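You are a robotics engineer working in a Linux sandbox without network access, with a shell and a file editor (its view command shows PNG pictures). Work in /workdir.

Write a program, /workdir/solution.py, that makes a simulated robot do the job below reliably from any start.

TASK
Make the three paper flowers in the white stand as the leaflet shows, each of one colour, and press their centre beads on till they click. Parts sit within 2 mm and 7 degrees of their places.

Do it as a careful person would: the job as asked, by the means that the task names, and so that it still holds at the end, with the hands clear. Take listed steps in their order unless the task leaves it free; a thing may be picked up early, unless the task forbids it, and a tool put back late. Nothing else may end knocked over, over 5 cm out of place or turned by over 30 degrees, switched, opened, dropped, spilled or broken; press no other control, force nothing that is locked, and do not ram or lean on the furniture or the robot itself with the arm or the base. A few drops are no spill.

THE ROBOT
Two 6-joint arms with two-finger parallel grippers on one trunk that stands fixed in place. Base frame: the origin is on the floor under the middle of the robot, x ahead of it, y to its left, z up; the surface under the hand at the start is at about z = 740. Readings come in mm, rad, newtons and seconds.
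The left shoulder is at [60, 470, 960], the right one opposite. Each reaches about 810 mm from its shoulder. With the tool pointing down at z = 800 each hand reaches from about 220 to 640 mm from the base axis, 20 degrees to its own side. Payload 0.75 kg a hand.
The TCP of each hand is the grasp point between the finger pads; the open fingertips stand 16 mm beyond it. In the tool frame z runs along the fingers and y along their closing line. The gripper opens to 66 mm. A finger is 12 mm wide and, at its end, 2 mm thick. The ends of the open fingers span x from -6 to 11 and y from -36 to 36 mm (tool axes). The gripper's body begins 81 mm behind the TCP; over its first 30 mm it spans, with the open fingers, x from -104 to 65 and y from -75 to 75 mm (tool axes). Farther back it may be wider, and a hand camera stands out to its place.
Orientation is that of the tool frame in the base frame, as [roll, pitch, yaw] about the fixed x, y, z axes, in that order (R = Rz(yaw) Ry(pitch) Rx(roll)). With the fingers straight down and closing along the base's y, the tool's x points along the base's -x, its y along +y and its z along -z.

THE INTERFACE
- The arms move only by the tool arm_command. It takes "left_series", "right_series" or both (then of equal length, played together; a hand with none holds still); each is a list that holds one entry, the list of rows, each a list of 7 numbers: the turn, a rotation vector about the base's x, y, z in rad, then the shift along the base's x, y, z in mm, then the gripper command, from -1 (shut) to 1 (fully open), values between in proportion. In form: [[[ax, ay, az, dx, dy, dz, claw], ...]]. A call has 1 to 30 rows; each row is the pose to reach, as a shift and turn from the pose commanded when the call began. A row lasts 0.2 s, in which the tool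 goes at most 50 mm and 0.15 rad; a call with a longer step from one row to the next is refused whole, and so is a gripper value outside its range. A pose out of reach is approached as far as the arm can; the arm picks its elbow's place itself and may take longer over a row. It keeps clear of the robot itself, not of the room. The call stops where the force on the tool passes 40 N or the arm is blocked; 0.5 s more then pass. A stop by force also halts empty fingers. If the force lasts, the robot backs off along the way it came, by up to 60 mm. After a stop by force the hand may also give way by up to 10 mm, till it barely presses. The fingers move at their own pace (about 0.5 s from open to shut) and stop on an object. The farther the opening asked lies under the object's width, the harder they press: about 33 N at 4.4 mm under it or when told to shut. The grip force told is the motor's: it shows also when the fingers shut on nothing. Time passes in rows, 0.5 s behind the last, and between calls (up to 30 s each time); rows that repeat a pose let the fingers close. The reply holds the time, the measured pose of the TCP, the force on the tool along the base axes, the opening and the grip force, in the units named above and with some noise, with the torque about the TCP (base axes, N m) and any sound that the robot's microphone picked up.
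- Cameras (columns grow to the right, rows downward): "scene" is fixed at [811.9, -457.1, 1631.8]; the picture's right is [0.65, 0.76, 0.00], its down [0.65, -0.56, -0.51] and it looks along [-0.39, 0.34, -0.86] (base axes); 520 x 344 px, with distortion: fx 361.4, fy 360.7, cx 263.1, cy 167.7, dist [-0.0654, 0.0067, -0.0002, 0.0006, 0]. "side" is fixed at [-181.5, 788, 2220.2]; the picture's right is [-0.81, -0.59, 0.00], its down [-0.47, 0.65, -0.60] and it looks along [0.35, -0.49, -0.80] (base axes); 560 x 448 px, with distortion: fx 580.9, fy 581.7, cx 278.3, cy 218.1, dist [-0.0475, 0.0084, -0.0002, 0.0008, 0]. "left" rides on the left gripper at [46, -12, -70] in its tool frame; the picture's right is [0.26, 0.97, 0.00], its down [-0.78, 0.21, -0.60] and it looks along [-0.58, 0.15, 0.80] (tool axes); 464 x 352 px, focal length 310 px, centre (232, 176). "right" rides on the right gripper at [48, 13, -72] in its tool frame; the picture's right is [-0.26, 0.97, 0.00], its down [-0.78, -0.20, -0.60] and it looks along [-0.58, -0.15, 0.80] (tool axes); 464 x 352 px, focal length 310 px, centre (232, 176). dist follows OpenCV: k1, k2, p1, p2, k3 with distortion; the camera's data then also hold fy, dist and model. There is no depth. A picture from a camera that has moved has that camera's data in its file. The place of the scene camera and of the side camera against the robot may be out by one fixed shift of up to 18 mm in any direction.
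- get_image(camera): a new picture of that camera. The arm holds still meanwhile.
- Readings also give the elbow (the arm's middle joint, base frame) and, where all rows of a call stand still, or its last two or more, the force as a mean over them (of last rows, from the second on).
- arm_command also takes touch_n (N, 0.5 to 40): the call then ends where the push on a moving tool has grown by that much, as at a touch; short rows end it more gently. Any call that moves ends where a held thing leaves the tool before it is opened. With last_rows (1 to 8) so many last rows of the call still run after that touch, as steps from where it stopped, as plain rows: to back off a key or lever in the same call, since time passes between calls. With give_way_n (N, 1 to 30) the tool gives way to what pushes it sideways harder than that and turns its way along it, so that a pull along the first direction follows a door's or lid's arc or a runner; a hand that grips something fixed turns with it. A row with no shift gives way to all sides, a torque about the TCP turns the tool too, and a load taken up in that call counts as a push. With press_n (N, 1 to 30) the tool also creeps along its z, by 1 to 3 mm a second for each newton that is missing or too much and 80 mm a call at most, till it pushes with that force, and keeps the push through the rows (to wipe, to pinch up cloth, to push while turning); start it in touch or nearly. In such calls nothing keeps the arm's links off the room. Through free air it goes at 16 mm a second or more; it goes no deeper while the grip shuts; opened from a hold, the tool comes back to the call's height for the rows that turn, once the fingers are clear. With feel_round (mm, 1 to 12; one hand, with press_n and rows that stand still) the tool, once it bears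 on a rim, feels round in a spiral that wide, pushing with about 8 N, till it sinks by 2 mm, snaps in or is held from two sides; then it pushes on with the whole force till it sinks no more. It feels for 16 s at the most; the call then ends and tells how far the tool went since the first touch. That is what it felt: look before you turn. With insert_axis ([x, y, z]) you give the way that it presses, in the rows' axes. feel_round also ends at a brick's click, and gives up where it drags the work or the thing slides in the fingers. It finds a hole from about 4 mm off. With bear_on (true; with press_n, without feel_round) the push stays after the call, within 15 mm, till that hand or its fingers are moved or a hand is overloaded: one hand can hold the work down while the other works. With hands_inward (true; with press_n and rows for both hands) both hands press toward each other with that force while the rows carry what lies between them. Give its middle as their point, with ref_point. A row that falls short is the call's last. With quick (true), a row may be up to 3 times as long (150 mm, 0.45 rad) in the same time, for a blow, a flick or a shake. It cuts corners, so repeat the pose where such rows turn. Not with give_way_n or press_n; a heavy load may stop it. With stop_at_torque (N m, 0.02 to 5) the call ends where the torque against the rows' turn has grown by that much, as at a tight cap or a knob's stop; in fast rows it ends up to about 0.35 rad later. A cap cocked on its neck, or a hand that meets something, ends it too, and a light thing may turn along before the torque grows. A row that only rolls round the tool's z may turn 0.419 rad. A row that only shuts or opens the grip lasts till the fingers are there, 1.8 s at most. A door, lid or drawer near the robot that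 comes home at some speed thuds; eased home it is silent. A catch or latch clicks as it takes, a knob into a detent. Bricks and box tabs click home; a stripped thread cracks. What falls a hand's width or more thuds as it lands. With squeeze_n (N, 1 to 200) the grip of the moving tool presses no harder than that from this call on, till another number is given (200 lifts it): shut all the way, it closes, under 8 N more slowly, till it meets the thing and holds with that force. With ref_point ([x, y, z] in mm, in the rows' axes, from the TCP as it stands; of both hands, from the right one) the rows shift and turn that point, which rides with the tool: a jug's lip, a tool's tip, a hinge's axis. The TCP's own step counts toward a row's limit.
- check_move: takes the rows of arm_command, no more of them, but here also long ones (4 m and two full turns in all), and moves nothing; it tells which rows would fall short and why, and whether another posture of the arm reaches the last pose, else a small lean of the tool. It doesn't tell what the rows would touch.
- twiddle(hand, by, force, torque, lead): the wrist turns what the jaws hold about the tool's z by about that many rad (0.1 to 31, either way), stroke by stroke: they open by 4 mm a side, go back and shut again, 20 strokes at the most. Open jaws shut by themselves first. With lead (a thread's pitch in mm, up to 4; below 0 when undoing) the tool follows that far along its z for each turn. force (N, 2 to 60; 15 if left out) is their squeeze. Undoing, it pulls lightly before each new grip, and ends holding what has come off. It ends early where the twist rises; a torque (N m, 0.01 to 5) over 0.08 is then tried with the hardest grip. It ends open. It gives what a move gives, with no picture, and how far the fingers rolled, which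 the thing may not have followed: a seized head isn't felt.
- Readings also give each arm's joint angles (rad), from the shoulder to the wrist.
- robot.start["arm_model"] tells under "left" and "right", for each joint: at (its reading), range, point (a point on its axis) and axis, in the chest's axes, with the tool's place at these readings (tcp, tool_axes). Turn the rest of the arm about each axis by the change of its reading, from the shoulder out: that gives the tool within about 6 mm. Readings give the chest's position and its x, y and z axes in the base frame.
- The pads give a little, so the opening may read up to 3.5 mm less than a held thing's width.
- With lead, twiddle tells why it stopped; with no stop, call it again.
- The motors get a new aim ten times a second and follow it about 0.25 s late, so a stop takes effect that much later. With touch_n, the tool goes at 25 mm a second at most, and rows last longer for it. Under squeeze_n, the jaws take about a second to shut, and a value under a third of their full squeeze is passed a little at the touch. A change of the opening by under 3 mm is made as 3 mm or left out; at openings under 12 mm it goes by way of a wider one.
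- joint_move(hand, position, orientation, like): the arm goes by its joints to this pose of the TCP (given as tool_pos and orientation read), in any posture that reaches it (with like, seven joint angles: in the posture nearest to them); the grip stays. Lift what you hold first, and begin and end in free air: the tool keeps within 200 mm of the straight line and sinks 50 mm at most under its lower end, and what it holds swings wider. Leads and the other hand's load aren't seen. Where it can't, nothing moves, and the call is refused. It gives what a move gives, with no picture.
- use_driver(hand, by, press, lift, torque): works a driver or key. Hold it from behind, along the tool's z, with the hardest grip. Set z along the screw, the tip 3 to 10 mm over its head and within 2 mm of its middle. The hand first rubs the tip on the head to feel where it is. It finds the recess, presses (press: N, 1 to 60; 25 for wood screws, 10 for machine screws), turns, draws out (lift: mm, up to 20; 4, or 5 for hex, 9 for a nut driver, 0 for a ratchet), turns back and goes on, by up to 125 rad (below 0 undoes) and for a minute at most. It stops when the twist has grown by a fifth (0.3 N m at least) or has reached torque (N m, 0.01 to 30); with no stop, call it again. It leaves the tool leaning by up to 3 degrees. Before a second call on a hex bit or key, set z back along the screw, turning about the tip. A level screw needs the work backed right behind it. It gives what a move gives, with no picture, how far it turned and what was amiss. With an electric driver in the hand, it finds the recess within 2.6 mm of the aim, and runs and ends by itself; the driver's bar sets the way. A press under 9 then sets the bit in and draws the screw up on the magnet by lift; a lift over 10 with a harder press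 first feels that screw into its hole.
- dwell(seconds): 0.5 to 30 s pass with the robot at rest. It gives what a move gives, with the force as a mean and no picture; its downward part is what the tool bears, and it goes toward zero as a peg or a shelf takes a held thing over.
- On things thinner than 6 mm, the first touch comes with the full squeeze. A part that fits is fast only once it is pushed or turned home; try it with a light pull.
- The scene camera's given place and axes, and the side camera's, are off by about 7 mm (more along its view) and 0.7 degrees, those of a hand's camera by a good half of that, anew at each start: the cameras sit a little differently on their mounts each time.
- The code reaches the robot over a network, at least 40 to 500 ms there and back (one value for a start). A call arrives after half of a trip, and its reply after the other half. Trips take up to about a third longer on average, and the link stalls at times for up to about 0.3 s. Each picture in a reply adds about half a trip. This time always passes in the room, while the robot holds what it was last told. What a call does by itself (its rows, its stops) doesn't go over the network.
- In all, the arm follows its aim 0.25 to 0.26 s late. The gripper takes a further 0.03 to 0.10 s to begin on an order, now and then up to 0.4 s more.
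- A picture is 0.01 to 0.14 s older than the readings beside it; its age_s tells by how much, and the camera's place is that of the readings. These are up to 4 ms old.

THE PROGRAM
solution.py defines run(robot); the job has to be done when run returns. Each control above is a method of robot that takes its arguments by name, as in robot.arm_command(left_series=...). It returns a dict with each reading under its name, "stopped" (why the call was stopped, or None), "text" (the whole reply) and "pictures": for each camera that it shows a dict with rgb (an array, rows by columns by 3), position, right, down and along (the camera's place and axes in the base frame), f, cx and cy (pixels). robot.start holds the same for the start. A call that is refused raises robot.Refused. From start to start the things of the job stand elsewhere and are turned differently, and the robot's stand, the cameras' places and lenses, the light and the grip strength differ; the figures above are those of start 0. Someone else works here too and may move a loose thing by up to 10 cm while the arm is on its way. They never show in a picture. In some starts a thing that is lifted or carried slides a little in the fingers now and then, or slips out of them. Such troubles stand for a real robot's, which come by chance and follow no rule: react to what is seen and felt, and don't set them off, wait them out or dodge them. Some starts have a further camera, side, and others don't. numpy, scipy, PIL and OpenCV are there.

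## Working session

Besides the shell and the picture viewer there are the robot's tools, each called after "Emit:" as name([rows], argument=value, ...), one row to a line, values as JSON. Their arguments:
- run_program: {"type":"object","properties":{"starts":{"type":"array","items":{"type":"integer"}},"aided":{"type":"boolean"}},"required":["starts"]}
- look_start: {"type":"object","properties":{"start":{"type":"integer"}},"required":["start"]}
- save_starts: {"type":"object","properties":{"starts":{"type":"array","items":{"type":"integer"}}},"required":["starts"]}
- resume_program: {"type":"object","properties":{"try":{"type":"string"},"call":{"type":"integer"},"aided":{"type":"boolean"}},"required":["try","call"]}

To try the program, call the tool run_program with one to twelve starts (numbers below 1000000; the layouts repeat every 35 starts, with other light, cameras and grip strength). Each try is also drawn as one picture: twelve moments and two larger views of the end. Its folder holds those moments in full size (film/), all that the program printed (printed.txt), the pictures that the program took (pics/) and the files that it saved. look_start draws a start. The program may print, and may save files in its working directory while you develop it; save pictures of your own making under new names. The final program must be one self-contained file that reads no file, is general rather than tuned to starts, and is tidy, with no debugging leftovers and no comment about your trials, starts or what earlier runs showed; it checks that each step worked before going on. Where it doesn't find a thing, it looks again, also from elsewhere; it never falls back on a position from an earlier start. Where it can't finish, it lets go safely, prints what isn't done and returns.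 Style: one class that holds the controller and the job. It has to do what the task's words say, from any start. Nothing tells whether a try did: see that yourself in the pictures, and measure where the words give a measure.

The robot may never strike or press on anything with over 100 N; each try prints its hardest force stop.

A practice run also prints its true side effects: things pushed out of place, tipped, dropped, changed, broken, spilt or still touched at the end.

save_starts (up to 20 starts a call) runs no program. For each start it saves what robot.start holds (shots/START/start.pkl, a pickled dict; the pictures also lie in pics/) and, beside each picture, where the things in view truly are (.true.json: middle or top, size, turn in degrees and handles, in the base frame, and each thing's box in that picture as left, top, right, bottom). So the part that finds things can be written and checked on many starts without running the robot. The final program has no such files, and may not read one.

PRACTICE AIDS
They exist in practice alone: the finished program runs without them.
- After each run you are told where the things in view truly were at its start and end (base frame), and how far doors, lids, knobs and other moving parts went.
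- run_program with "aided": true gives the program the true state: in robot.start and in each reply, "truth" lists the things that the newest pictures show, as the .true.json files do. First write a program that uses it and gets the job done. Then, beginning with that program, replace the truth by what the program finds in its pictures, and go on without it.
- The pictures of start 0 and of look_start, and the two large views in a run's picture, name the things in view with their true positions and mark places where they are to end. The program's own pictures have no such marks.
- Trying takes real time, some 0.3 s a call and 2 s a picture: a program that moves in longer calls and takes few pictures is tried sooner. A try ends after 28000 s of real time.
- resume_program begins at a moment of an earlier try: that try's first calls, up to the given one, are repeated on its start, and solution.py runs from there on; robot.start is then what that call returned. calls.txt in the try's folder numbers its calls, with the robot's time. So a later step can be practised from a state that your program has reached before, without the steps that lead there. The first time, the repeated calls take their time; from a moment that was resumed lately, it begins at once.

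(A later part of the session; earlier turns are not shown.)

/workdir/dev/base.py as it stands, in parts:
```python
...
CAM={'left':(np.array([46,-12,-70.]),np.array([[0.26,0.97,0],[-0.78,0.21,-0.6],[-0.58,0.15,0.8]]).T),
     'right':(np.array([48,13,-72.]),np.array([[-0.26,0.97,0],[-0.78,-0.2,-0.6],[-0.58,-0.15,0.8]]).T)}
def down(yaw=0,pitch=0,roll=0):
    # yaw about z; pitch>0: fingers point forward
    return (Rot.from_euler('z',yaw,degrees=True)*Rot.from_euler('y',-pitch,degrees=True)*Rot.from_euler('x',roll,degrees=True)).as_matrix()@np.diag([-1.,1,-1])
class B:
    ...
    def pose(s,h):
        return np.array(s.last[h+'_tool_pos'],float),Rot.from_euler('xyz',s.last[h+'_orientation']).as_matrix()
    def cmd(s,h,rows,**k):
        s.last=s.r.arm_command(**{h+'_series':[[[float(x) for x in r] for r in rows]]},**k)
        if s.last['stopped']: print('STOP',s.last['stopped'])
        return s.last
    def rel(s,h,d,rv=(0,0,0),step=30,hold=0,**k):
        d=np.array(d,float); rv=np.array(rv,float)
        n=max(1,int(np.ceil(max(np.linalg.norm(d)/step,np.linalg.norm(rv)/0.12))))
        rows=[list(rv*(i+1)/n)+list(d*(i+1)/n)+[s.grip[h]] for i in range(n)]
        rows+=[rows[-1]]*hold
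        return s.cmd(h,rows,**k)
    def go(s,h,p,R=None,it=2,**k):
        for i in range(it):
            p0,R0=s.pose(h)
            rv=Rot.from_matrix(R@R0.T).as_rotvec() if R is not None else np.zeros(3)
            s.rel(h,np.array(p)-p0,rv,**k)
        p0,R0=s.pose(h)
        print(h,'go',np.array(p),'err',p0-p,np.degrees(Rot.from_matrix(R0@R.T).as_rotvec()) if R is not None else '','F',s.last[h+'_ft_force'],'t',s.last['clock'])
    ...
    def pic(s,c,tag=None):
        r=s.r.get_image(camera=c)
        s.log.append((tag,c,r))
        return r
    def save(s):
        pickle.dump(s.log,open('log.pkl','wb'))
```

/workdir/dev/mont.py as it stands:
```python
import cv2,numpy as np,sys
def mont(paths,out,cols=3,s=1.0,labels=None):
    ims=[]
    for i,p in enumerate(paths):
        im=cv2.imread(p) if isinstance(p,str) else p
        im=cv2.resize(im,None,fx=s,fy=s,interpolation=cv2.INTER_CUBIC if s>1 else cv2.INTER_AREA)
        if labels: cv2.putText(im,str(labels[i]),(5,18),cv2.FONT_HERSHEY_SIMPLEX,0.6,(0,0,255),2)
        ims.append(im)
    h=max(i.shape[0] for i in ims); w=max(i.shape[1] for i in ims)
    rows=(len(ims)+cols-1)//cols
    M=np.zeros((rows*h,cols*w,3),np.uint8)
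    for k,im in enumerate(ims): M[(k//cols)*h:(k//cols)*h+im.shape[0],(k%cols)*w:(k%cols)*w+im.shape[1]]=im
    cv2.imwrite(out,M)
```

View /workdir/view/a.png

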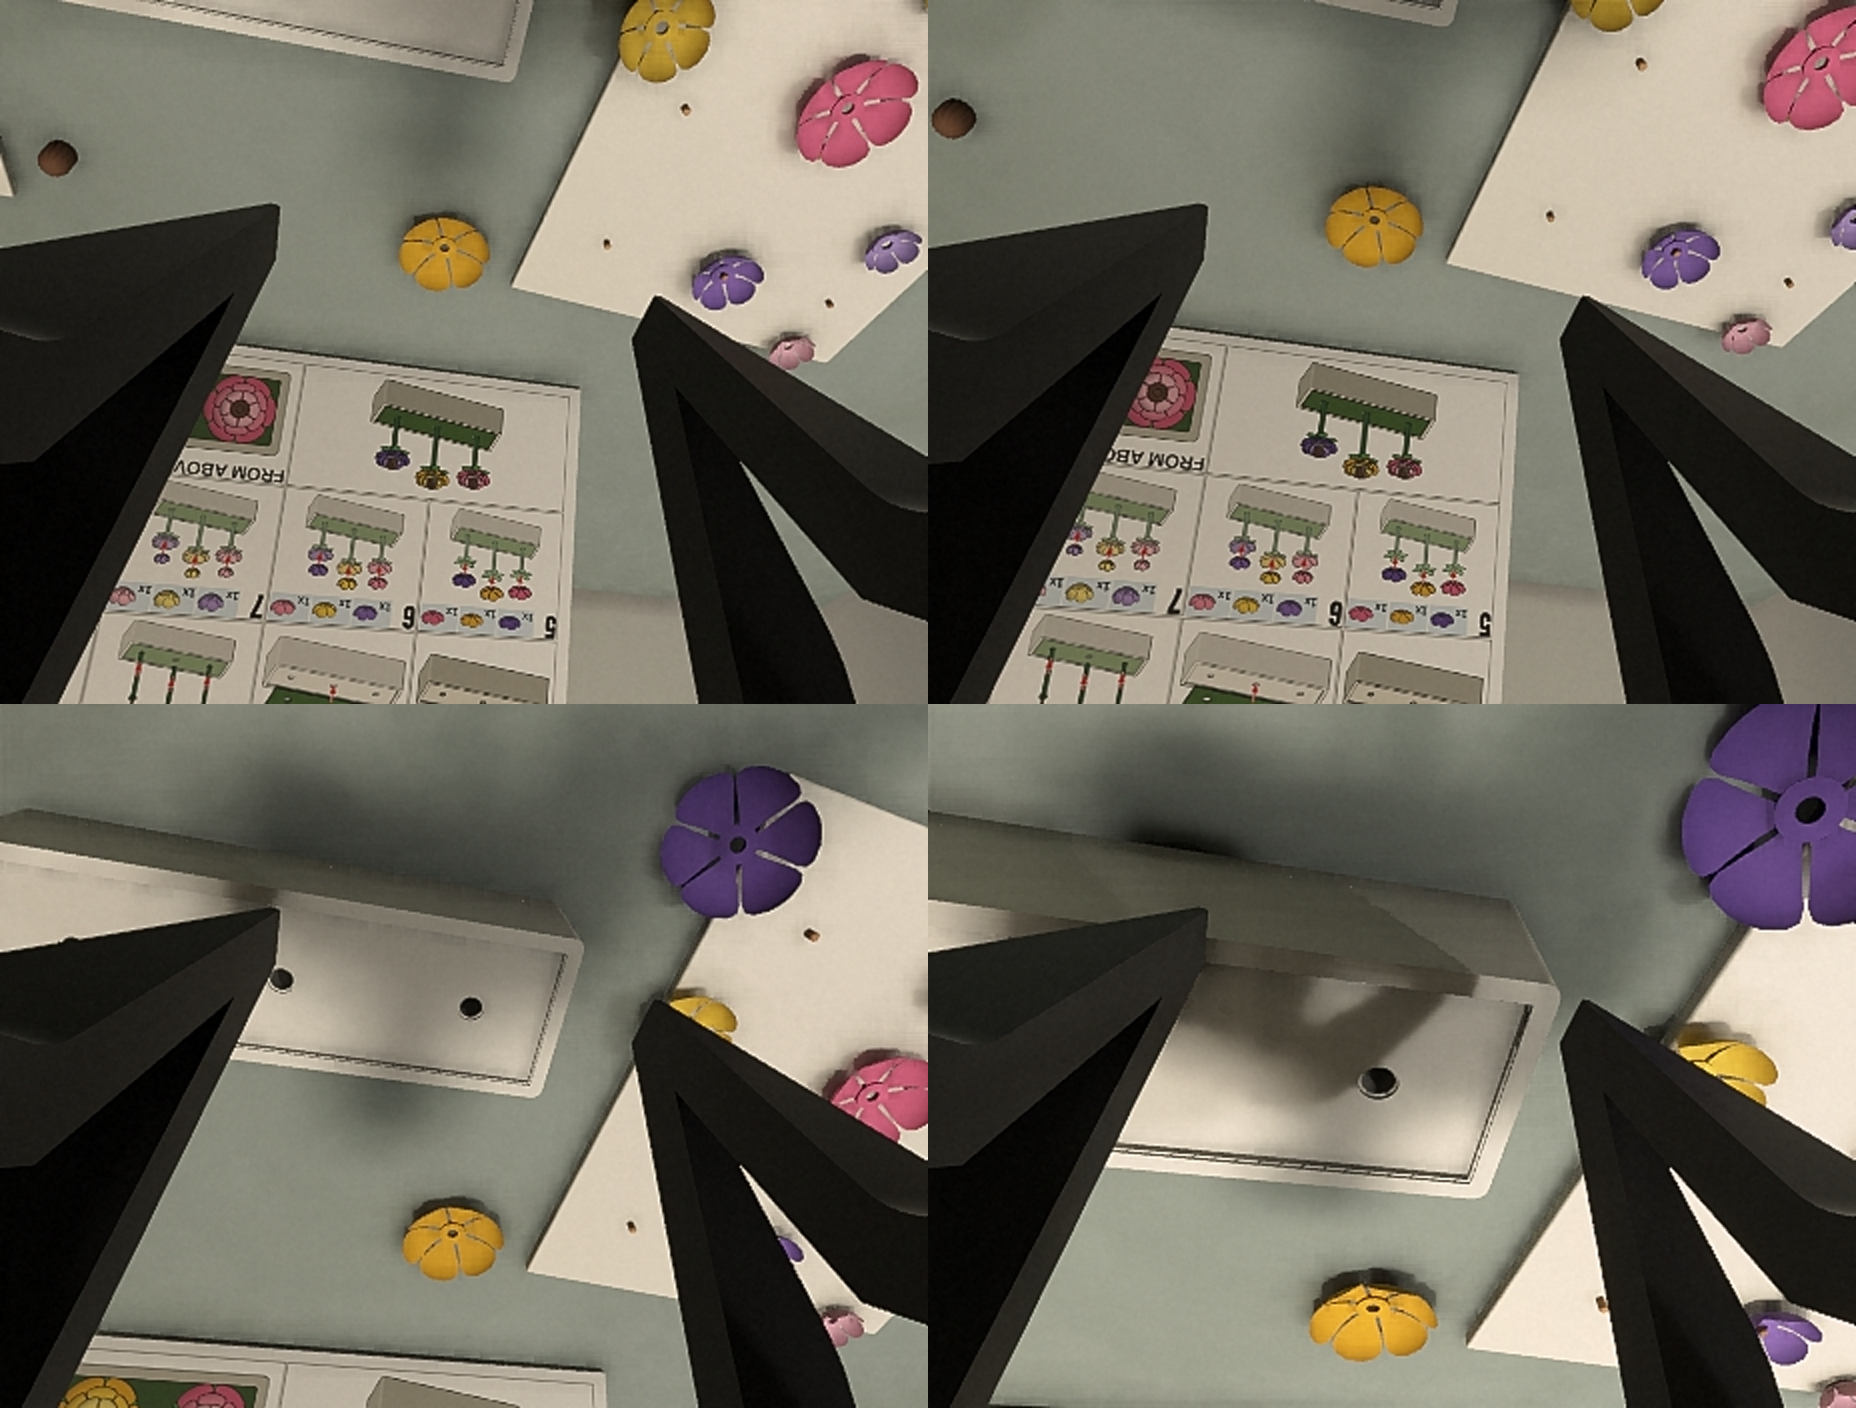

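```bash
cd /workdir; cat >> dev/base.py <<'E'

SH={'left':np.array([60,470,960.]),'right':np.array([60,-470,960.])}
L1,L2,L3=305.9,300.,199.75
def ik(h,p,R):
    """returns reach, joint angles (az, shoulder, elbow, roll4, pitch5, roll6) in a generic convention"""
    W=p-L3*R[:,2]-SH[h]; D=np.linalg.norm(W); az=np.arctan2(W[1],W[0]); r=np.hypot(W[0],W[1])
    Dc=min(D,L1+L2-1e-6)
    bend=np.arccos((Dc**2-L1**2-L2**2)/(2*L1*L2))
    up=np.arctan2(W[2],r)+np.arctan2(L2*np.sin(bend),L1+L2*np.cos(bend))
    F=Rot.from_euler('ZY',[az,bend-up]).as_matrix()
    T=F.T@np.stack([R[:,2],R[:,1],-R[:,0]],1)
    a=Rot.from_matrix(T).as_euler('XYX')
    return D,np.array([az,up,bend,*a])
def viewpose(h,target,dirn,dist,minz=770):
    c,A=CAM[h]; U,_,V=np.linalg.svd(A); A=U@V
    dirn=np.array(dirn,float); dirn/=np.linalg.norm(dirn)
    best=None
    for roll in range(0,360,10):
        x=np.cross(dirn,[0.01,0,1]); x/=np.linalg.norm(x); y=np.cross(dirn,x)
        C=np.stack([x,y,dirn],1)@Rot.from_euler('z',roll,degrees=True).as_matrix()
        R=C@A.T; p=np.array(target)-dirn*dist-R@c
        D,q=ik(h,p,R)
        pts=np.array([[x,y,z] for x in(-104,65) for y in (-50,50) for z in (-81,-130)]+[[0,36,16],[0,-36,16]])@R.T+p
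        cost=max(D-570,0)+max(0,minz-pts[:,2].min())*2+10*abs(q[3])+5*abs(q[5])+200*max(0,0.4-q[4])+200*max(0,q[4]-2)+200*max(0,abs(q[5])-2.8)
        if best is None or cost<best[0]: best=(cost,p,R,D,q)
    return best
E
cat > /tmp/t.py <<'E'
exec(open('/workdir/dev/base.py').read())
d=pickle.load(open('/workdir/shots/0/start.pkl','rb'))
for h in ('left','right'):
    print(ik(h,np.array(d[h+'_tool_pos']),Rot.from_euler('xyz',d[h+'_orientation']).as_matrix()),d[h+'_joint angles'])
n=[0.866,0,-0.5]
for h,t in (('right',(760,-170,790)),('right',(760,-100,790)),('left',(760,80,790)),('left',(845,130,935)),('left',(845,30,935)),('right',(845,-70,935)),('right',(845,-170,935)),('right',(803,-170,865))):
    c,p,R,D,q=viewpose(h,t,n,150); print(h,t,c,p,D,q)
E
python3 /tmp/t.py
```

```text
(np.float64(491.2835481938935), array([-0.9 ,  1.12,  1.25,  0.  ,  1.46, -0.89])) [0.897, 0.253, 0.0, 1.445, 0.002, 1.464, 0.892]
(np.float64(510.83306621491056), array([0.88, 1.2 , 1.14, 0.  , 1.66, 0.88])) [0.885, 0.171, 0.0, 1.332, 0.002, 1.66, 0.88]
right (760, -170, 790) 10.45811186330833 [ 704.86 -167.36  819.61] 571.9459589127669 [0.36 0.32 0.67 0.67 0.5  0.37]
right (760, -100, 790) 27.749812370384234 [705.11 -97.06 820.04] 588.3362205688937 [0.46 0.2  0.48 0.63 0.43 0.63]
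left (760, 80, 790) 34.72676715148302 [702.71  76.45 821.7 ] 595.8520244632621 [-0.49  0.14  0.36 -0.5   0.46 -0.77]
left (845, 130, 935) 62.1521882971794 [788.99 126.52 968.92] 617.5462856483522 [-0.39  0.09  0.   -0.63  0.39 -1.25]
left (845, 30, 935) 109.47375593792366 [788.68  26.33 968.38] 668.9854076766119 [-0.51  0.11  0.   -0.35  0.45 -1.4 ]
right (845, -70, 935) 92.84026106062245 [790.94 -66.74 966.47] 651.8059570395001 [0.46 0.11 0.   0.46 0.47 1.29]
right (845, -170, 935) 49.9766217746528 [ 791.22 -166.83  966.96] 605.3308370125782 [0.32 0.13 0.09 0.82 0.39 1.05]
right (803, -170, 865) 24.709276320421047 [ 748.65 -166.75  895.98] 580.0990039387469 [0.32 0.32 0.59 1.14 0.39 0.38]
```

```bash
cd /workdir; cat >> dev/base.py <<'E'
def _view(s,h,target,dirn,dist,tag=None,minz=770):
    c,p,R,D,q=viewpose(h,target,dirn,dist,minz)
    s.go(h,p,R,it=1,step=40)
    return s.pic(h,tag)
B.view=_view
def _pic(s,c,tag=None):
    r=s.r.get_image(camera=c); r=dict(r); r['state']={k:v for k,v in s.last.items() if k not in('pictures','truth')}
    s.log.append((tag,c,r)); return r
B.pic=_pic
E
cat > dev/e1.py <<'E'
def run(robot):
    b=B(robot)
    n=[0.866,0,-0.5]
    b.go('right',[500,-250,1000],down(20,25),it=1)
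    for t,d in (((845,-160,935),180),((845,-70,935),220),((803,-170,865),150),((803,-70,865),170),((760,-170,790),140),((760,-100,790),140)):
        b.view('right',t,n,d)
    b.go('right',[500,-250,950],down(20,25),it=1)
    b.go('left',[500,250,1000],down(-20,25),it=1)
    for t,d in (((845,130,935),190),((845,30,935),230),((803,130,865),160),((803,30,865),180),((760,80,790),150)):
        b.view('left',t,n,d)
    b.go('left',[450,200,950],down(-20,25),it=1)
    b.save()
E
cat dev/base.py dev/e1.py > solution.py
```

```text
(no output)
```

Emit:
run_program(starts=[0])

```text
start 0: the program ran to its end; ended at 35 s after 26 calls; force stops 0; side effects: none; picture: runs/005_start0/film.png
truly, at the start (base frame, mm): white flower stand middle [457.0, -30.0, 763.0], turned -87.0 degrees; moss card middle [382.0, -300.0, 757.0], turned -90.0 degrees; flower stem middle [585.0, -385.0, 811.0], turned -90.0 degrees; leaf collar middle [693.0, -280.0, 744.0], turned -164.0 degrees; large petal cup middle [471.0, 254.0, 754.0], turned 89.0 degrees; middle petal cup middle [413.0, 342.0, 754.0], turned -77.0 degrees; small petal cup middle [631.0, 329.0, 754.0], turned 91.0 degrees; flower stem middle [515.0, -385.0, 811.0], turned -90.0 degrees; leaf collar middle [515.0, -300.0, 752.0], turned -90.0 degrees; large petal cup middle [610.0, 73.0, 746.0], turned 174.0 degrees; middle petal cup middle [458.0, 143.0, 754.0], turned -44.0 degrees; small petal cup middle [408.0, 260.0, 754.0], turned -49.0 degrees; flower stem middle [445.0, -385.0, 811.0], turned -90.0 degrees; leaf collar middle [502.0, -227.0, 752.0], turned 176.0 degrees; large petal cup middle [377.0, 130.0, 751.0], turned 54.0 degrees; middle petal cup middle [584.0, 249.0,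 754.0], turned -55.0 degrees
truly, at the end (base frame, mm): white flower stand middle [457.0, -30.0, 763.0], turned -87.0 degrees; moss card middle [382.0, -300.0, 757.0], turned -90.0 degrees; flower stem middle [585.0, -385.0, 811.0], turned -90.0 degrees; leaf collar middle [693.0, -280.0, 744.0], turned -164.0 degrees; large petal cup middle [471.0, 254.0, 754.0], turned 89.0 degrees; middle petal cup middle [413.0, 342.0, 754.0], turned -77.0 degrees; small petal cup middle [631.0, 329.0, 754.0], turned 91.0 degrees; flower stem middle [515.0, -385.0, 811.0], turned -90.0 degrees; leaf collar middle [515.0, -300.0, 752.0], turned -90.0 degrees; large petal cup middle [610.0, 73.0, 746.0], turned 174.0 degrees; middle petal cup middle [458.0, 143.0, 754.0], turned -44.0 degrees; small petal cup middle [408.0, 260.0, 754.0], turned -49.0 degrees; flower stem middle [445.0, -385.0, 811.0], turned -90.0 degrees; leaf collar middle [502.0, -227.0, 752.0], turned 176.0 degrees; large petal cup middle [377.0, 130.0, 751.0], turned 54.0 degrees; middle petal cup middle [584.0, 249.0, 754.0], turned -55.0 degrees
right go [ 500 -250 1000] err [-2.1  0.7  6. ] [0.75 0.29 0.18] F [1.2, 0.2, 1.9] t 2.3
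right go [ 764.96 -156.74  981.47] err [  1.94  -3.96 -18.27] [-1.06  1.52 -0.87] F [-9.7, -2.2, 2.1] t 6.3
right go [ 730.32  -66.74 1001.47] err [-0.82  1.74 23.23] [ 0.46 -1.41 -0.06] F [-8.7, -1.2, 3.9] t 8.5
right go [ 748.65 -166.75  895.98] err [ -3.75   0.05 -33.18] [-0.69  1.98  0.72] F [9.8, 2.2, -4.0] t 10.7
right go [731.33 -66.75 905.98] err [ 1.27  0.55 79.52] [ 2.84 -4.73 -0.28] F [-28.0, -8.7, 14.5] t 12.6
right go [ 713.77 -167.06  815.04] err [  5.73   2.26 -46.14] [-2.11  1.62 -1.09] F [-2.8, -1.0, 6.9] t 15.0
right go [713.77 -97.06 815.04] err [-8.17 -0.64 -0.54] [-0.46  0.41  0.82] F [-18.4, -7.1, 8.1] t 16.9
right go [ 500 -250  950] err [  8.2  -3.9 -17.6] [ 0.08  1.44 -1.15] F [5.4, 2.7, 0.0] t 20.2
left go [ 500  250 1000] err [ 0.1 -0.9 -4.5] [-0.49  1.05  0.06] F [3.2, -2.4, 1.8] t 22.4
left go [754.04 126.33 988.38] err [  1.66   2.87 -13.78] [1.92 2.18 1.57] F [-7.6, 2.1, 0.9] t 26.4
left go [ 719.71   26.52 1008.92] err [-1.21  3.98 13.48] [ 0.65 -1.44 -0.05] F [-6.1, 2.9, 2.7] t 28.3
left go [739.29 128.21 905.58] err [-11.89 -76.01  61.82] [ 28.97   0.71 -15.82] F [11.1, -9.0, -1.9] t 30.2
left go [720.37  26.26 912.82] err [ 6.13 26.64 51.98] [-22.56   0.44  14.52] F [10.3, -10.5, -2.6] t 31.9
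left go [702.71  76.45 821.7 ] err [ 22.79 -24.05 142.6 ] [-39.21  -0.17  24.11] F [2.7, -2.3, -2.2] t 33.4
left go [450 200 950] err [ 273.7 -147.6   13.5] [-94.53   7.99  61.68] F [12.0, -6.6, -2.9] t 34.9
```

```bash
cd /workdir; cat > dev/rect.py <<'E'
import pickle,sys,cv2,numpy as np
sys.path.insert(0,'/workdir/dev')
from mont import mont
L=pickle.load(open('runs/005_start0/log.pkl','rb'))
ims=[]
for tag,c,r in L:
    p=r['pictures'][c]; im=p['rgb'][:,:,::-1].copy()
    ang=np.degrees(np.arctan2(-p['right'][2],-p['down'][2]))
    M=cv2.getRotationMatrix2D((232,176),-ang,1.4); M[:,2]+=(300-232,300-176)
    ims.append(cv2.warpAffine(im,M,(600,600),flags=cv2.INTER_CUBIC))
mont(ims[:9],'view/a.png',3,1)
for tag,c,r in L[7:]: print([l for l in r['state']['text'].split('\n') if not l.startswith(('right','chest'))])
E
python3 dev/rect.py
```

```text
['clock: 28.3', 'left_tool_pos: [718.5, 30.5, 1022.4]', 'left_orientation: [-1.794, -0.291, -2.117]', 'left_ft_force: [-6.1, 2.9, 2.7]', 'left_torque: [0.01, -0.02, 0.01]', 'left_grip_width: 66.0', 'left_grasp_force: 0.1', 'left_joint angles: [0.581, 1.171, 0.0, 0.255, 0.086, 0.36, 1.784]', 'left_elbow: [309.9, 305.8, 1022.1]', 'left hand out of reach, approached as far as the arm can: row 3 (row 3: joint 2 at its end (1 is at the shoulder); short by 10.0 mm and 0.017 rad)', "left joints allow a turn about the tool's z of: [4.712, -1.222]"]
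['clock: 30.2', 'left_tool_pos: [727.4, 52.2, 967.4]', 'left_orientation: [-1.766, -0.402, -2.051]', 'left_ft_force: [11.1, -9.0, -1.9]', 'left_torque: [0.02, 0.07, 0.01]', 'left_grip_width: 66.0', 'left_grasp_force: 0.0', 'left_joint angles: [0.56, 1.094, 0.0, 0.618, -0.063, 0.038, 2.044]', 'left_elbow: [309.3, 314.1, 1044.9]', 'left hand out of reach, approached as far as the arm can: row 2 (row 2: the arm is stretched; short by 19.0 mm and 0.087 rad)', "left joints allow a turn about the tool's z of: [5.934, -1.396]"]
['clock: 31.9', 'left_tool_pos: [726.5, 52.9, 964.8]', 'left_orientation: [-1.773, -0.4, -2.047]', 'left_ft_force: [10.3, -10.5, -2.6]', 'left_torque: [0.01, 0.09, -0.01]', 'left_grip_width: 66.0', 'left_grasp_force: 0.1', 'left_joint angles: [0.56, 1.089, 0.0, 0.63, -0.084, 0.038, 2.061]', 'left_elbow: [309.1, 313.9, 1046.0]', 'left hand out of reach, approached as far as the arm can: row 1 (row 1: the arm is stretched; short by 13.0 mm and 0.105 rad)', "left joints allow a turn about the tool's z of: [5.411, -1.396]"]
['clock: 33.4', 'left_tool_pos: [725.5, 52.4, 964.3]', 'left_orientation: [-1.773, -0.386, -2.053]', 'left_ft_force: [2.7, -2.3, -2.2]', 'left_torque: [-0.08, -0.03, -0.01]', 'left_grip_width: 66.0', 'left_grasp_force: 0.0', 'left_joint angles: [0.56, 1.084, 0.0, 0.642, -0.044, 0.031, 2.007]', 'left_elbow: [307.9, 313.9, 1048.0]', 'left hand out of reach, approached as far as the arm can: row 1 (row 1: the arm is stretched; short by 17.0 mm and 0.105 rad)', "left joints allow a turn about the tool's z of: [5.236, -1.745]"]
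```

View /workdir/view/a.png

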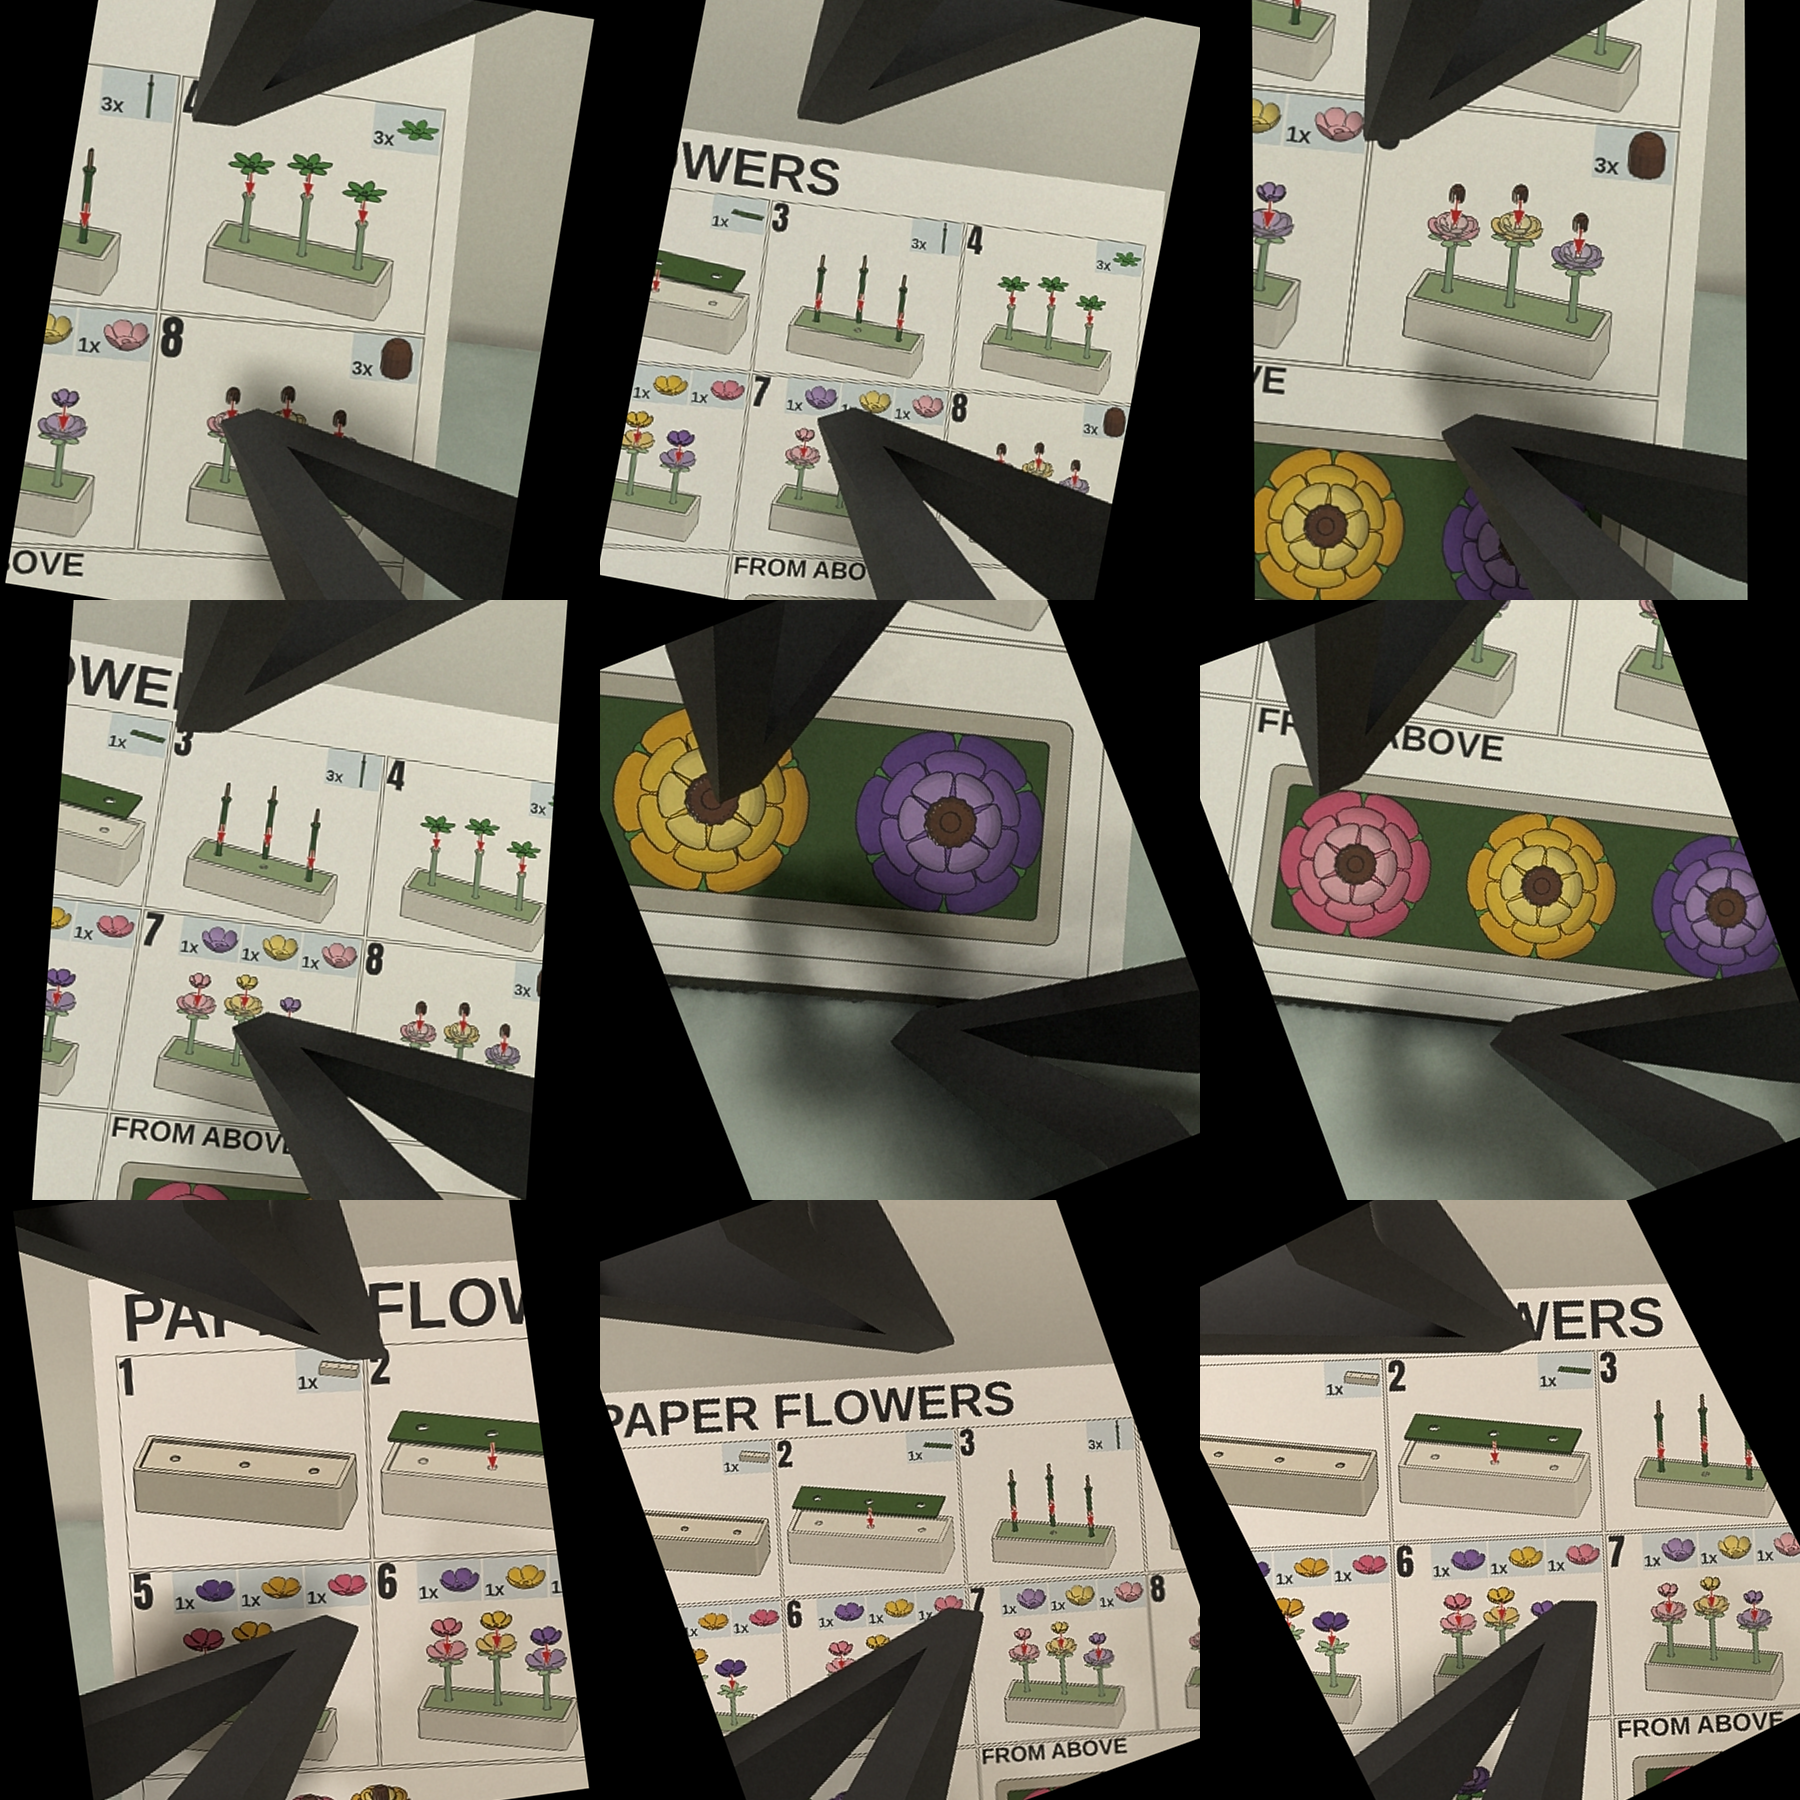

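```bash
cd /workdir; cat > dev/e2.py <<'E'
def run(robot):
    b=B(robot)
    h='right'
    b.go(h,[470,-90,900],down(43,25),it=3)
    p0,R0=b.pose(h); cum=np.zeros(3)
    def rep(t):
        p,R=b.pose(h); print(t,'cum',cum,'meas',p-p0,'rot',np.degrees(Rot.from_matrix(R@R0.T).as_rotvec()),'F',b.last[h+'_ft_force'],'q',b.last[h+'_joint angles'])
    for ax in range(3):
        for st in (1,1,1,1,2,2,-1,-1,-1,-1,-2,-2,-2,-2,2,2):
            d=np.zeros(3); d[ax]=st; cum+=d
            b.rel(h,d); rep('step')
    r=robot.dwell(seconds=3); b.last=r; rep('dwell')
    def dither(d,A=6,ang=0.03,n=8):
        rows=[]
        for i in range(n):
            k=(-1)**i*(1-i/n)
            rows.append([k*ang,k*ang,k*ang,d[0]+k*A,d[1]+k*A*0.3,d[2]+k*A,1])
        rows.append([0,0,0,*d,1])
        b.cmd(h,rows)
    for d in ([0,0,0],[1,0,0],[1,0,0],[-2,0,0],[0,1,0],[0,-1,0],[0,0,1],[0,0,-1]):
        cum+=d; dither(d); rep('dith')
    for d in ([0,0,0],[1,0,0],[1,0,0],[-2,0,0],[0,1,0],[0,-1,0],[0,0,1],[0,0,-1]):
        cum+=d; d=np.array(d,float); o=np.array([-6,0,10.])
        b.cmd(h,[[0,0,0,*(d+o),1]]*2+[[0,0,0,*(d+o*k),1] for k in(.66,.33,0)]); rep('same-side')
    # close-ups
    b.go(h,[420,-200,950],down(30,20),it=1)
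    b.go('left',[400,120,900],down(-45,20),it=1)
    b.view(h,(400,120,950),[0.1,1,-0.05],260,'grip')
    b.go('left',[380,60,900],down(-45,0),it=1)
    b.view(h,(380,60,950),[0.7,0.7,-0.05],260,'grip')
    b.go('left',[380,60,900],down(-90,0),it=1);b.pic(h,'grip')
    b.go('left',[380,60,900],down(-135,0),it=1);b.pic(h,'grip')
    b.go('left',[380,250,950],down(-45,10),it=1)
    b.go(h,[420,-200,950],down(30,20),it=1)
    b.save()
E
cat dev/base.py dev/e2.py > solution.py
```

```text
(no output)
```

Emit:
run_program(starts=[0])

```text
start 0: the program ran to its end; ended at 118 s after 81 calls; force stops 0; side effects: none; picture: runs/006_start0/film.png
truly, at the start (base frame, mm): white flower stand middle [457.0, -30.0, 763.0], turned -87.0 degrees; moss card middle [382.0, -300.0, 757.0], turned -90.0 degrees; flower stem middle [585.0, -385.0, 811.0], turned -90.0 degrees; leaf collar middle [693.0, -280.0, 744.0], turned -164.0 degrees; large petal cup middle [471.0, 254.0, 754.0], turned 89.0 degrees; middle petal cup middle [413.0, 342.0, 754.0], turned -77.0 degrees; small petal cup middle [631.0, 329.0, 754.0], turned 91.0 degrees; flower stem middle [515.0, -385.0, 811.0], turned -90.0 degrees; leaf collar middle [515.0, -300.0, 752.0], turned -90.0 degrees; large petal cup middle [610.0, 73.0, 746.0], turned 174.0 degrees; middle petal cup middle [458.0, 143.0, 754.0], turned -44.0 degrees; small petal cup middle [408.0, 260.0, 754.0], turned -49.0 degrees; flower stem middle [445.0, -385.0, 811.0], turned -90.0 degrees; leaf collar middle [502.0, -227.0, 752.0], turned 176.0 degrees; large petal cup middle [377.0, 130.0, 751.0], turned 54.0 degrees; middle petal cup middle [584.0, 249.0, 754.0], turned -55.0 degrees
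truly, at the end (base frame, mm): white flower stand middle [457.0, -30.0, 763.0], turned -87.0 degrees; moss card middle [382.0, -300.0, 757.0], turned -90.0 degrees; flower stem middle [585.0, -385.0, 811.0], turned -90.0 degrees; leaf collar middle [693.0, -280.0, 744.0], turned -164.0 degrees; large petal cup middle [471.0, 254.0, 754.0], turned 89.0 degrees; middle petal cup middle [413.0, 342.0, 754.0], turned -77.0 degrees; small petal cup middle [631.0, 329.0, 754.0], turned 91.0 degrees; flower stem middle [515.0, -385.0, 811.0], turned -90.0 degrees; leaf collar middle [515.0, -300.0, 752.0], turned -90.0 degrees; large petal cup middle [610.0, 73.0, 746.0], turned 174.0 degrees; middle petal cup middle [458.0, 143.0, 754.0], turned -44.0 degrees; small petal cup middle [408.0, 260.0, 754.0], turned -49.0 degrees; flower stem middle [445.0, -385.0, 811.0], turned -90.0 degrees; leaf collar middle [502.0, -227.0, 752.0], turned 176.0 degrees; large petal cup middle [377.0, 130.0, 751.0], turned 54.0 degrees; middle petal cup middle [584.0, 249.0, 754.0], turned -55.0 degrees
] meas [ 3.9  0.  -3.7] rot [-0.54  0.2  -0.75] F [0.5, -0.7, -1.3] q [0.744, 0.522, 0.0, 1.436, -0.007, 0.752, 0.0]
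dith cum [0. 0. 0.] meas [ 3.7 -1.7 -6.7] rot [-0.58  0.32 -0.9 ] F [1.1, 0.7, 0.2] q [0.74, 0.522, 0.0, 1.445, -0.005, 0.744, -0.002]
dith cum [0. 0. 1.] meas [ 3.2 -0.9 -5.5] rot [-0.5   0.23 -0.73] F [1.9, 1.0, -1.4] q [0.742, 0.522, 0.0, 1.442, -0.005, 0.745, -0.002]
dith cum [0. 0. 0.] meas [ 3.  -1.9 -5.7] rot [-0.74  0.41 -0.69] F [-0.4, 0.3, -0.7] q [0.742, 0.522, 0.0, 1.443, -0.009, 0.75, 0.002]
same-side cum [0. 0. 0.] meas [ 2.6 -0.1  1.9] rot [-0.11 -0.18 -0.79] F [-0.9, -1.9, 1.2] q [0.744, 0.508, 0.0, 1.443, -0.007, 0.749, 0.005]
same-side cum [1. 0. 0.] meas [ 2.1 -0.2  0.8] rot [-0.23 -0.06 -0.67] F [-3.8, -2.4, 0.3] q [0.744, 0.508, 0.0, 1.443, -0.005, 0.75, 0.0]
same-side cum [2. 0. 0.] meas [ 2.  -0.8 -1. ] rot [-0.46  0.19 -0.67] F [-4.0, -4.3, 1.5] q [0.744, 0.511, 0.0, 1.443, -0.005, 0.752, 0.0]
same-side cum [0. 0. 0.] meas [ 2.4 -0.1  0.2] rot [-0.31  0.03 -0.73] F [-1.4, -1.1, 0.0] q [0.744, 0.511, 0.0, 1.442, -0.005, 0.75, 0.002]
same-side cum [0. 1. 0.] meas [ 2.2 -0.5  0.1] rot [-0.35  0.15 -0.88] F [-3.6, -2.7, 0.0] q [0.745, 0.51, 0.0, 1.442, -0.007, 0.752, 0.005]
same-side cum [0. 0. 0.] meas [ 2.5 -0.1  0.1] rot [-0.23 -0.06 -0.79] F [-2.1, -0.5, 0.2] q [0.745, 0.511, 0.0, 1.442, -0.007, 0.75, 0.005]
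same-side cum [0. 0. 1.] meas [ 1.3 -0.9  0.9] rot [-0.39  0.11 -0.67] F [-4.3, -3.7, 0.3] q [0.745, 0.506, 0.0, 1.447, -0.007, 0.754, 0.002]
same-side cum [0. 0. 0.] meas [ 1.5 -0.7  0.7] rot [-0.31  0.03 -0.79] F [-4.0, -2.5, -0.1] q [0.745, 0.508, 0.0, 1.445, -0.007, 0.752, 0.003]
right go [ 420 -200  950] err [ 5.2  5.6 -4. ] [ 0.12 -0.25  0.79] F [3.9, 3.5, -0.8] t 95.1
left go [400 120 900] err [-1.8  0.3  5.5] [-0.67  0.67 -0.13] F [1.0, -1.4, 2.7] t 97.5
right go [381.   -51.44 955.89] err [-1.6  -5.96  3.21] [-0.43  1.7  -1.58] F [-4.8, -2.7, -0.9] t 100.3
left go [380  60 900] err [ 0.5  3.4 -6.5] [ 0.43  0.14 -0.18] F [-4.6, 4.9, -1.0] t 102.3
right go [259.39 -63.3  956.05] err [2.71 0.6  3.05] [-1.1  -0.03  1.28] F [-0.4, -2.0, 0.4] t 105.6
left go [380  60 900] err [-0.2 -0.7  0.4] [-0.12  0.78  0.41] F [-3.2, 3.3, -0.5] t 108.3
left go [380  60 900] err [-1.5 -1.4  0.7] [-0.22  1.32 -0.03] F [-3.3, 3.9, 0.3] t 111.0
left go [380 250 950] err [ 2.2 -3.5 -0.4] [ 1.86  0.35 -1.04] F [4.7, -2.8, 0.1] t 115.1
right go [ 420 -200  950] err [-6.3 -1.1 -2.4] [-0.7   0.07 -0.38] F [-2.9, -3.5, -1.5] t 117.8
```

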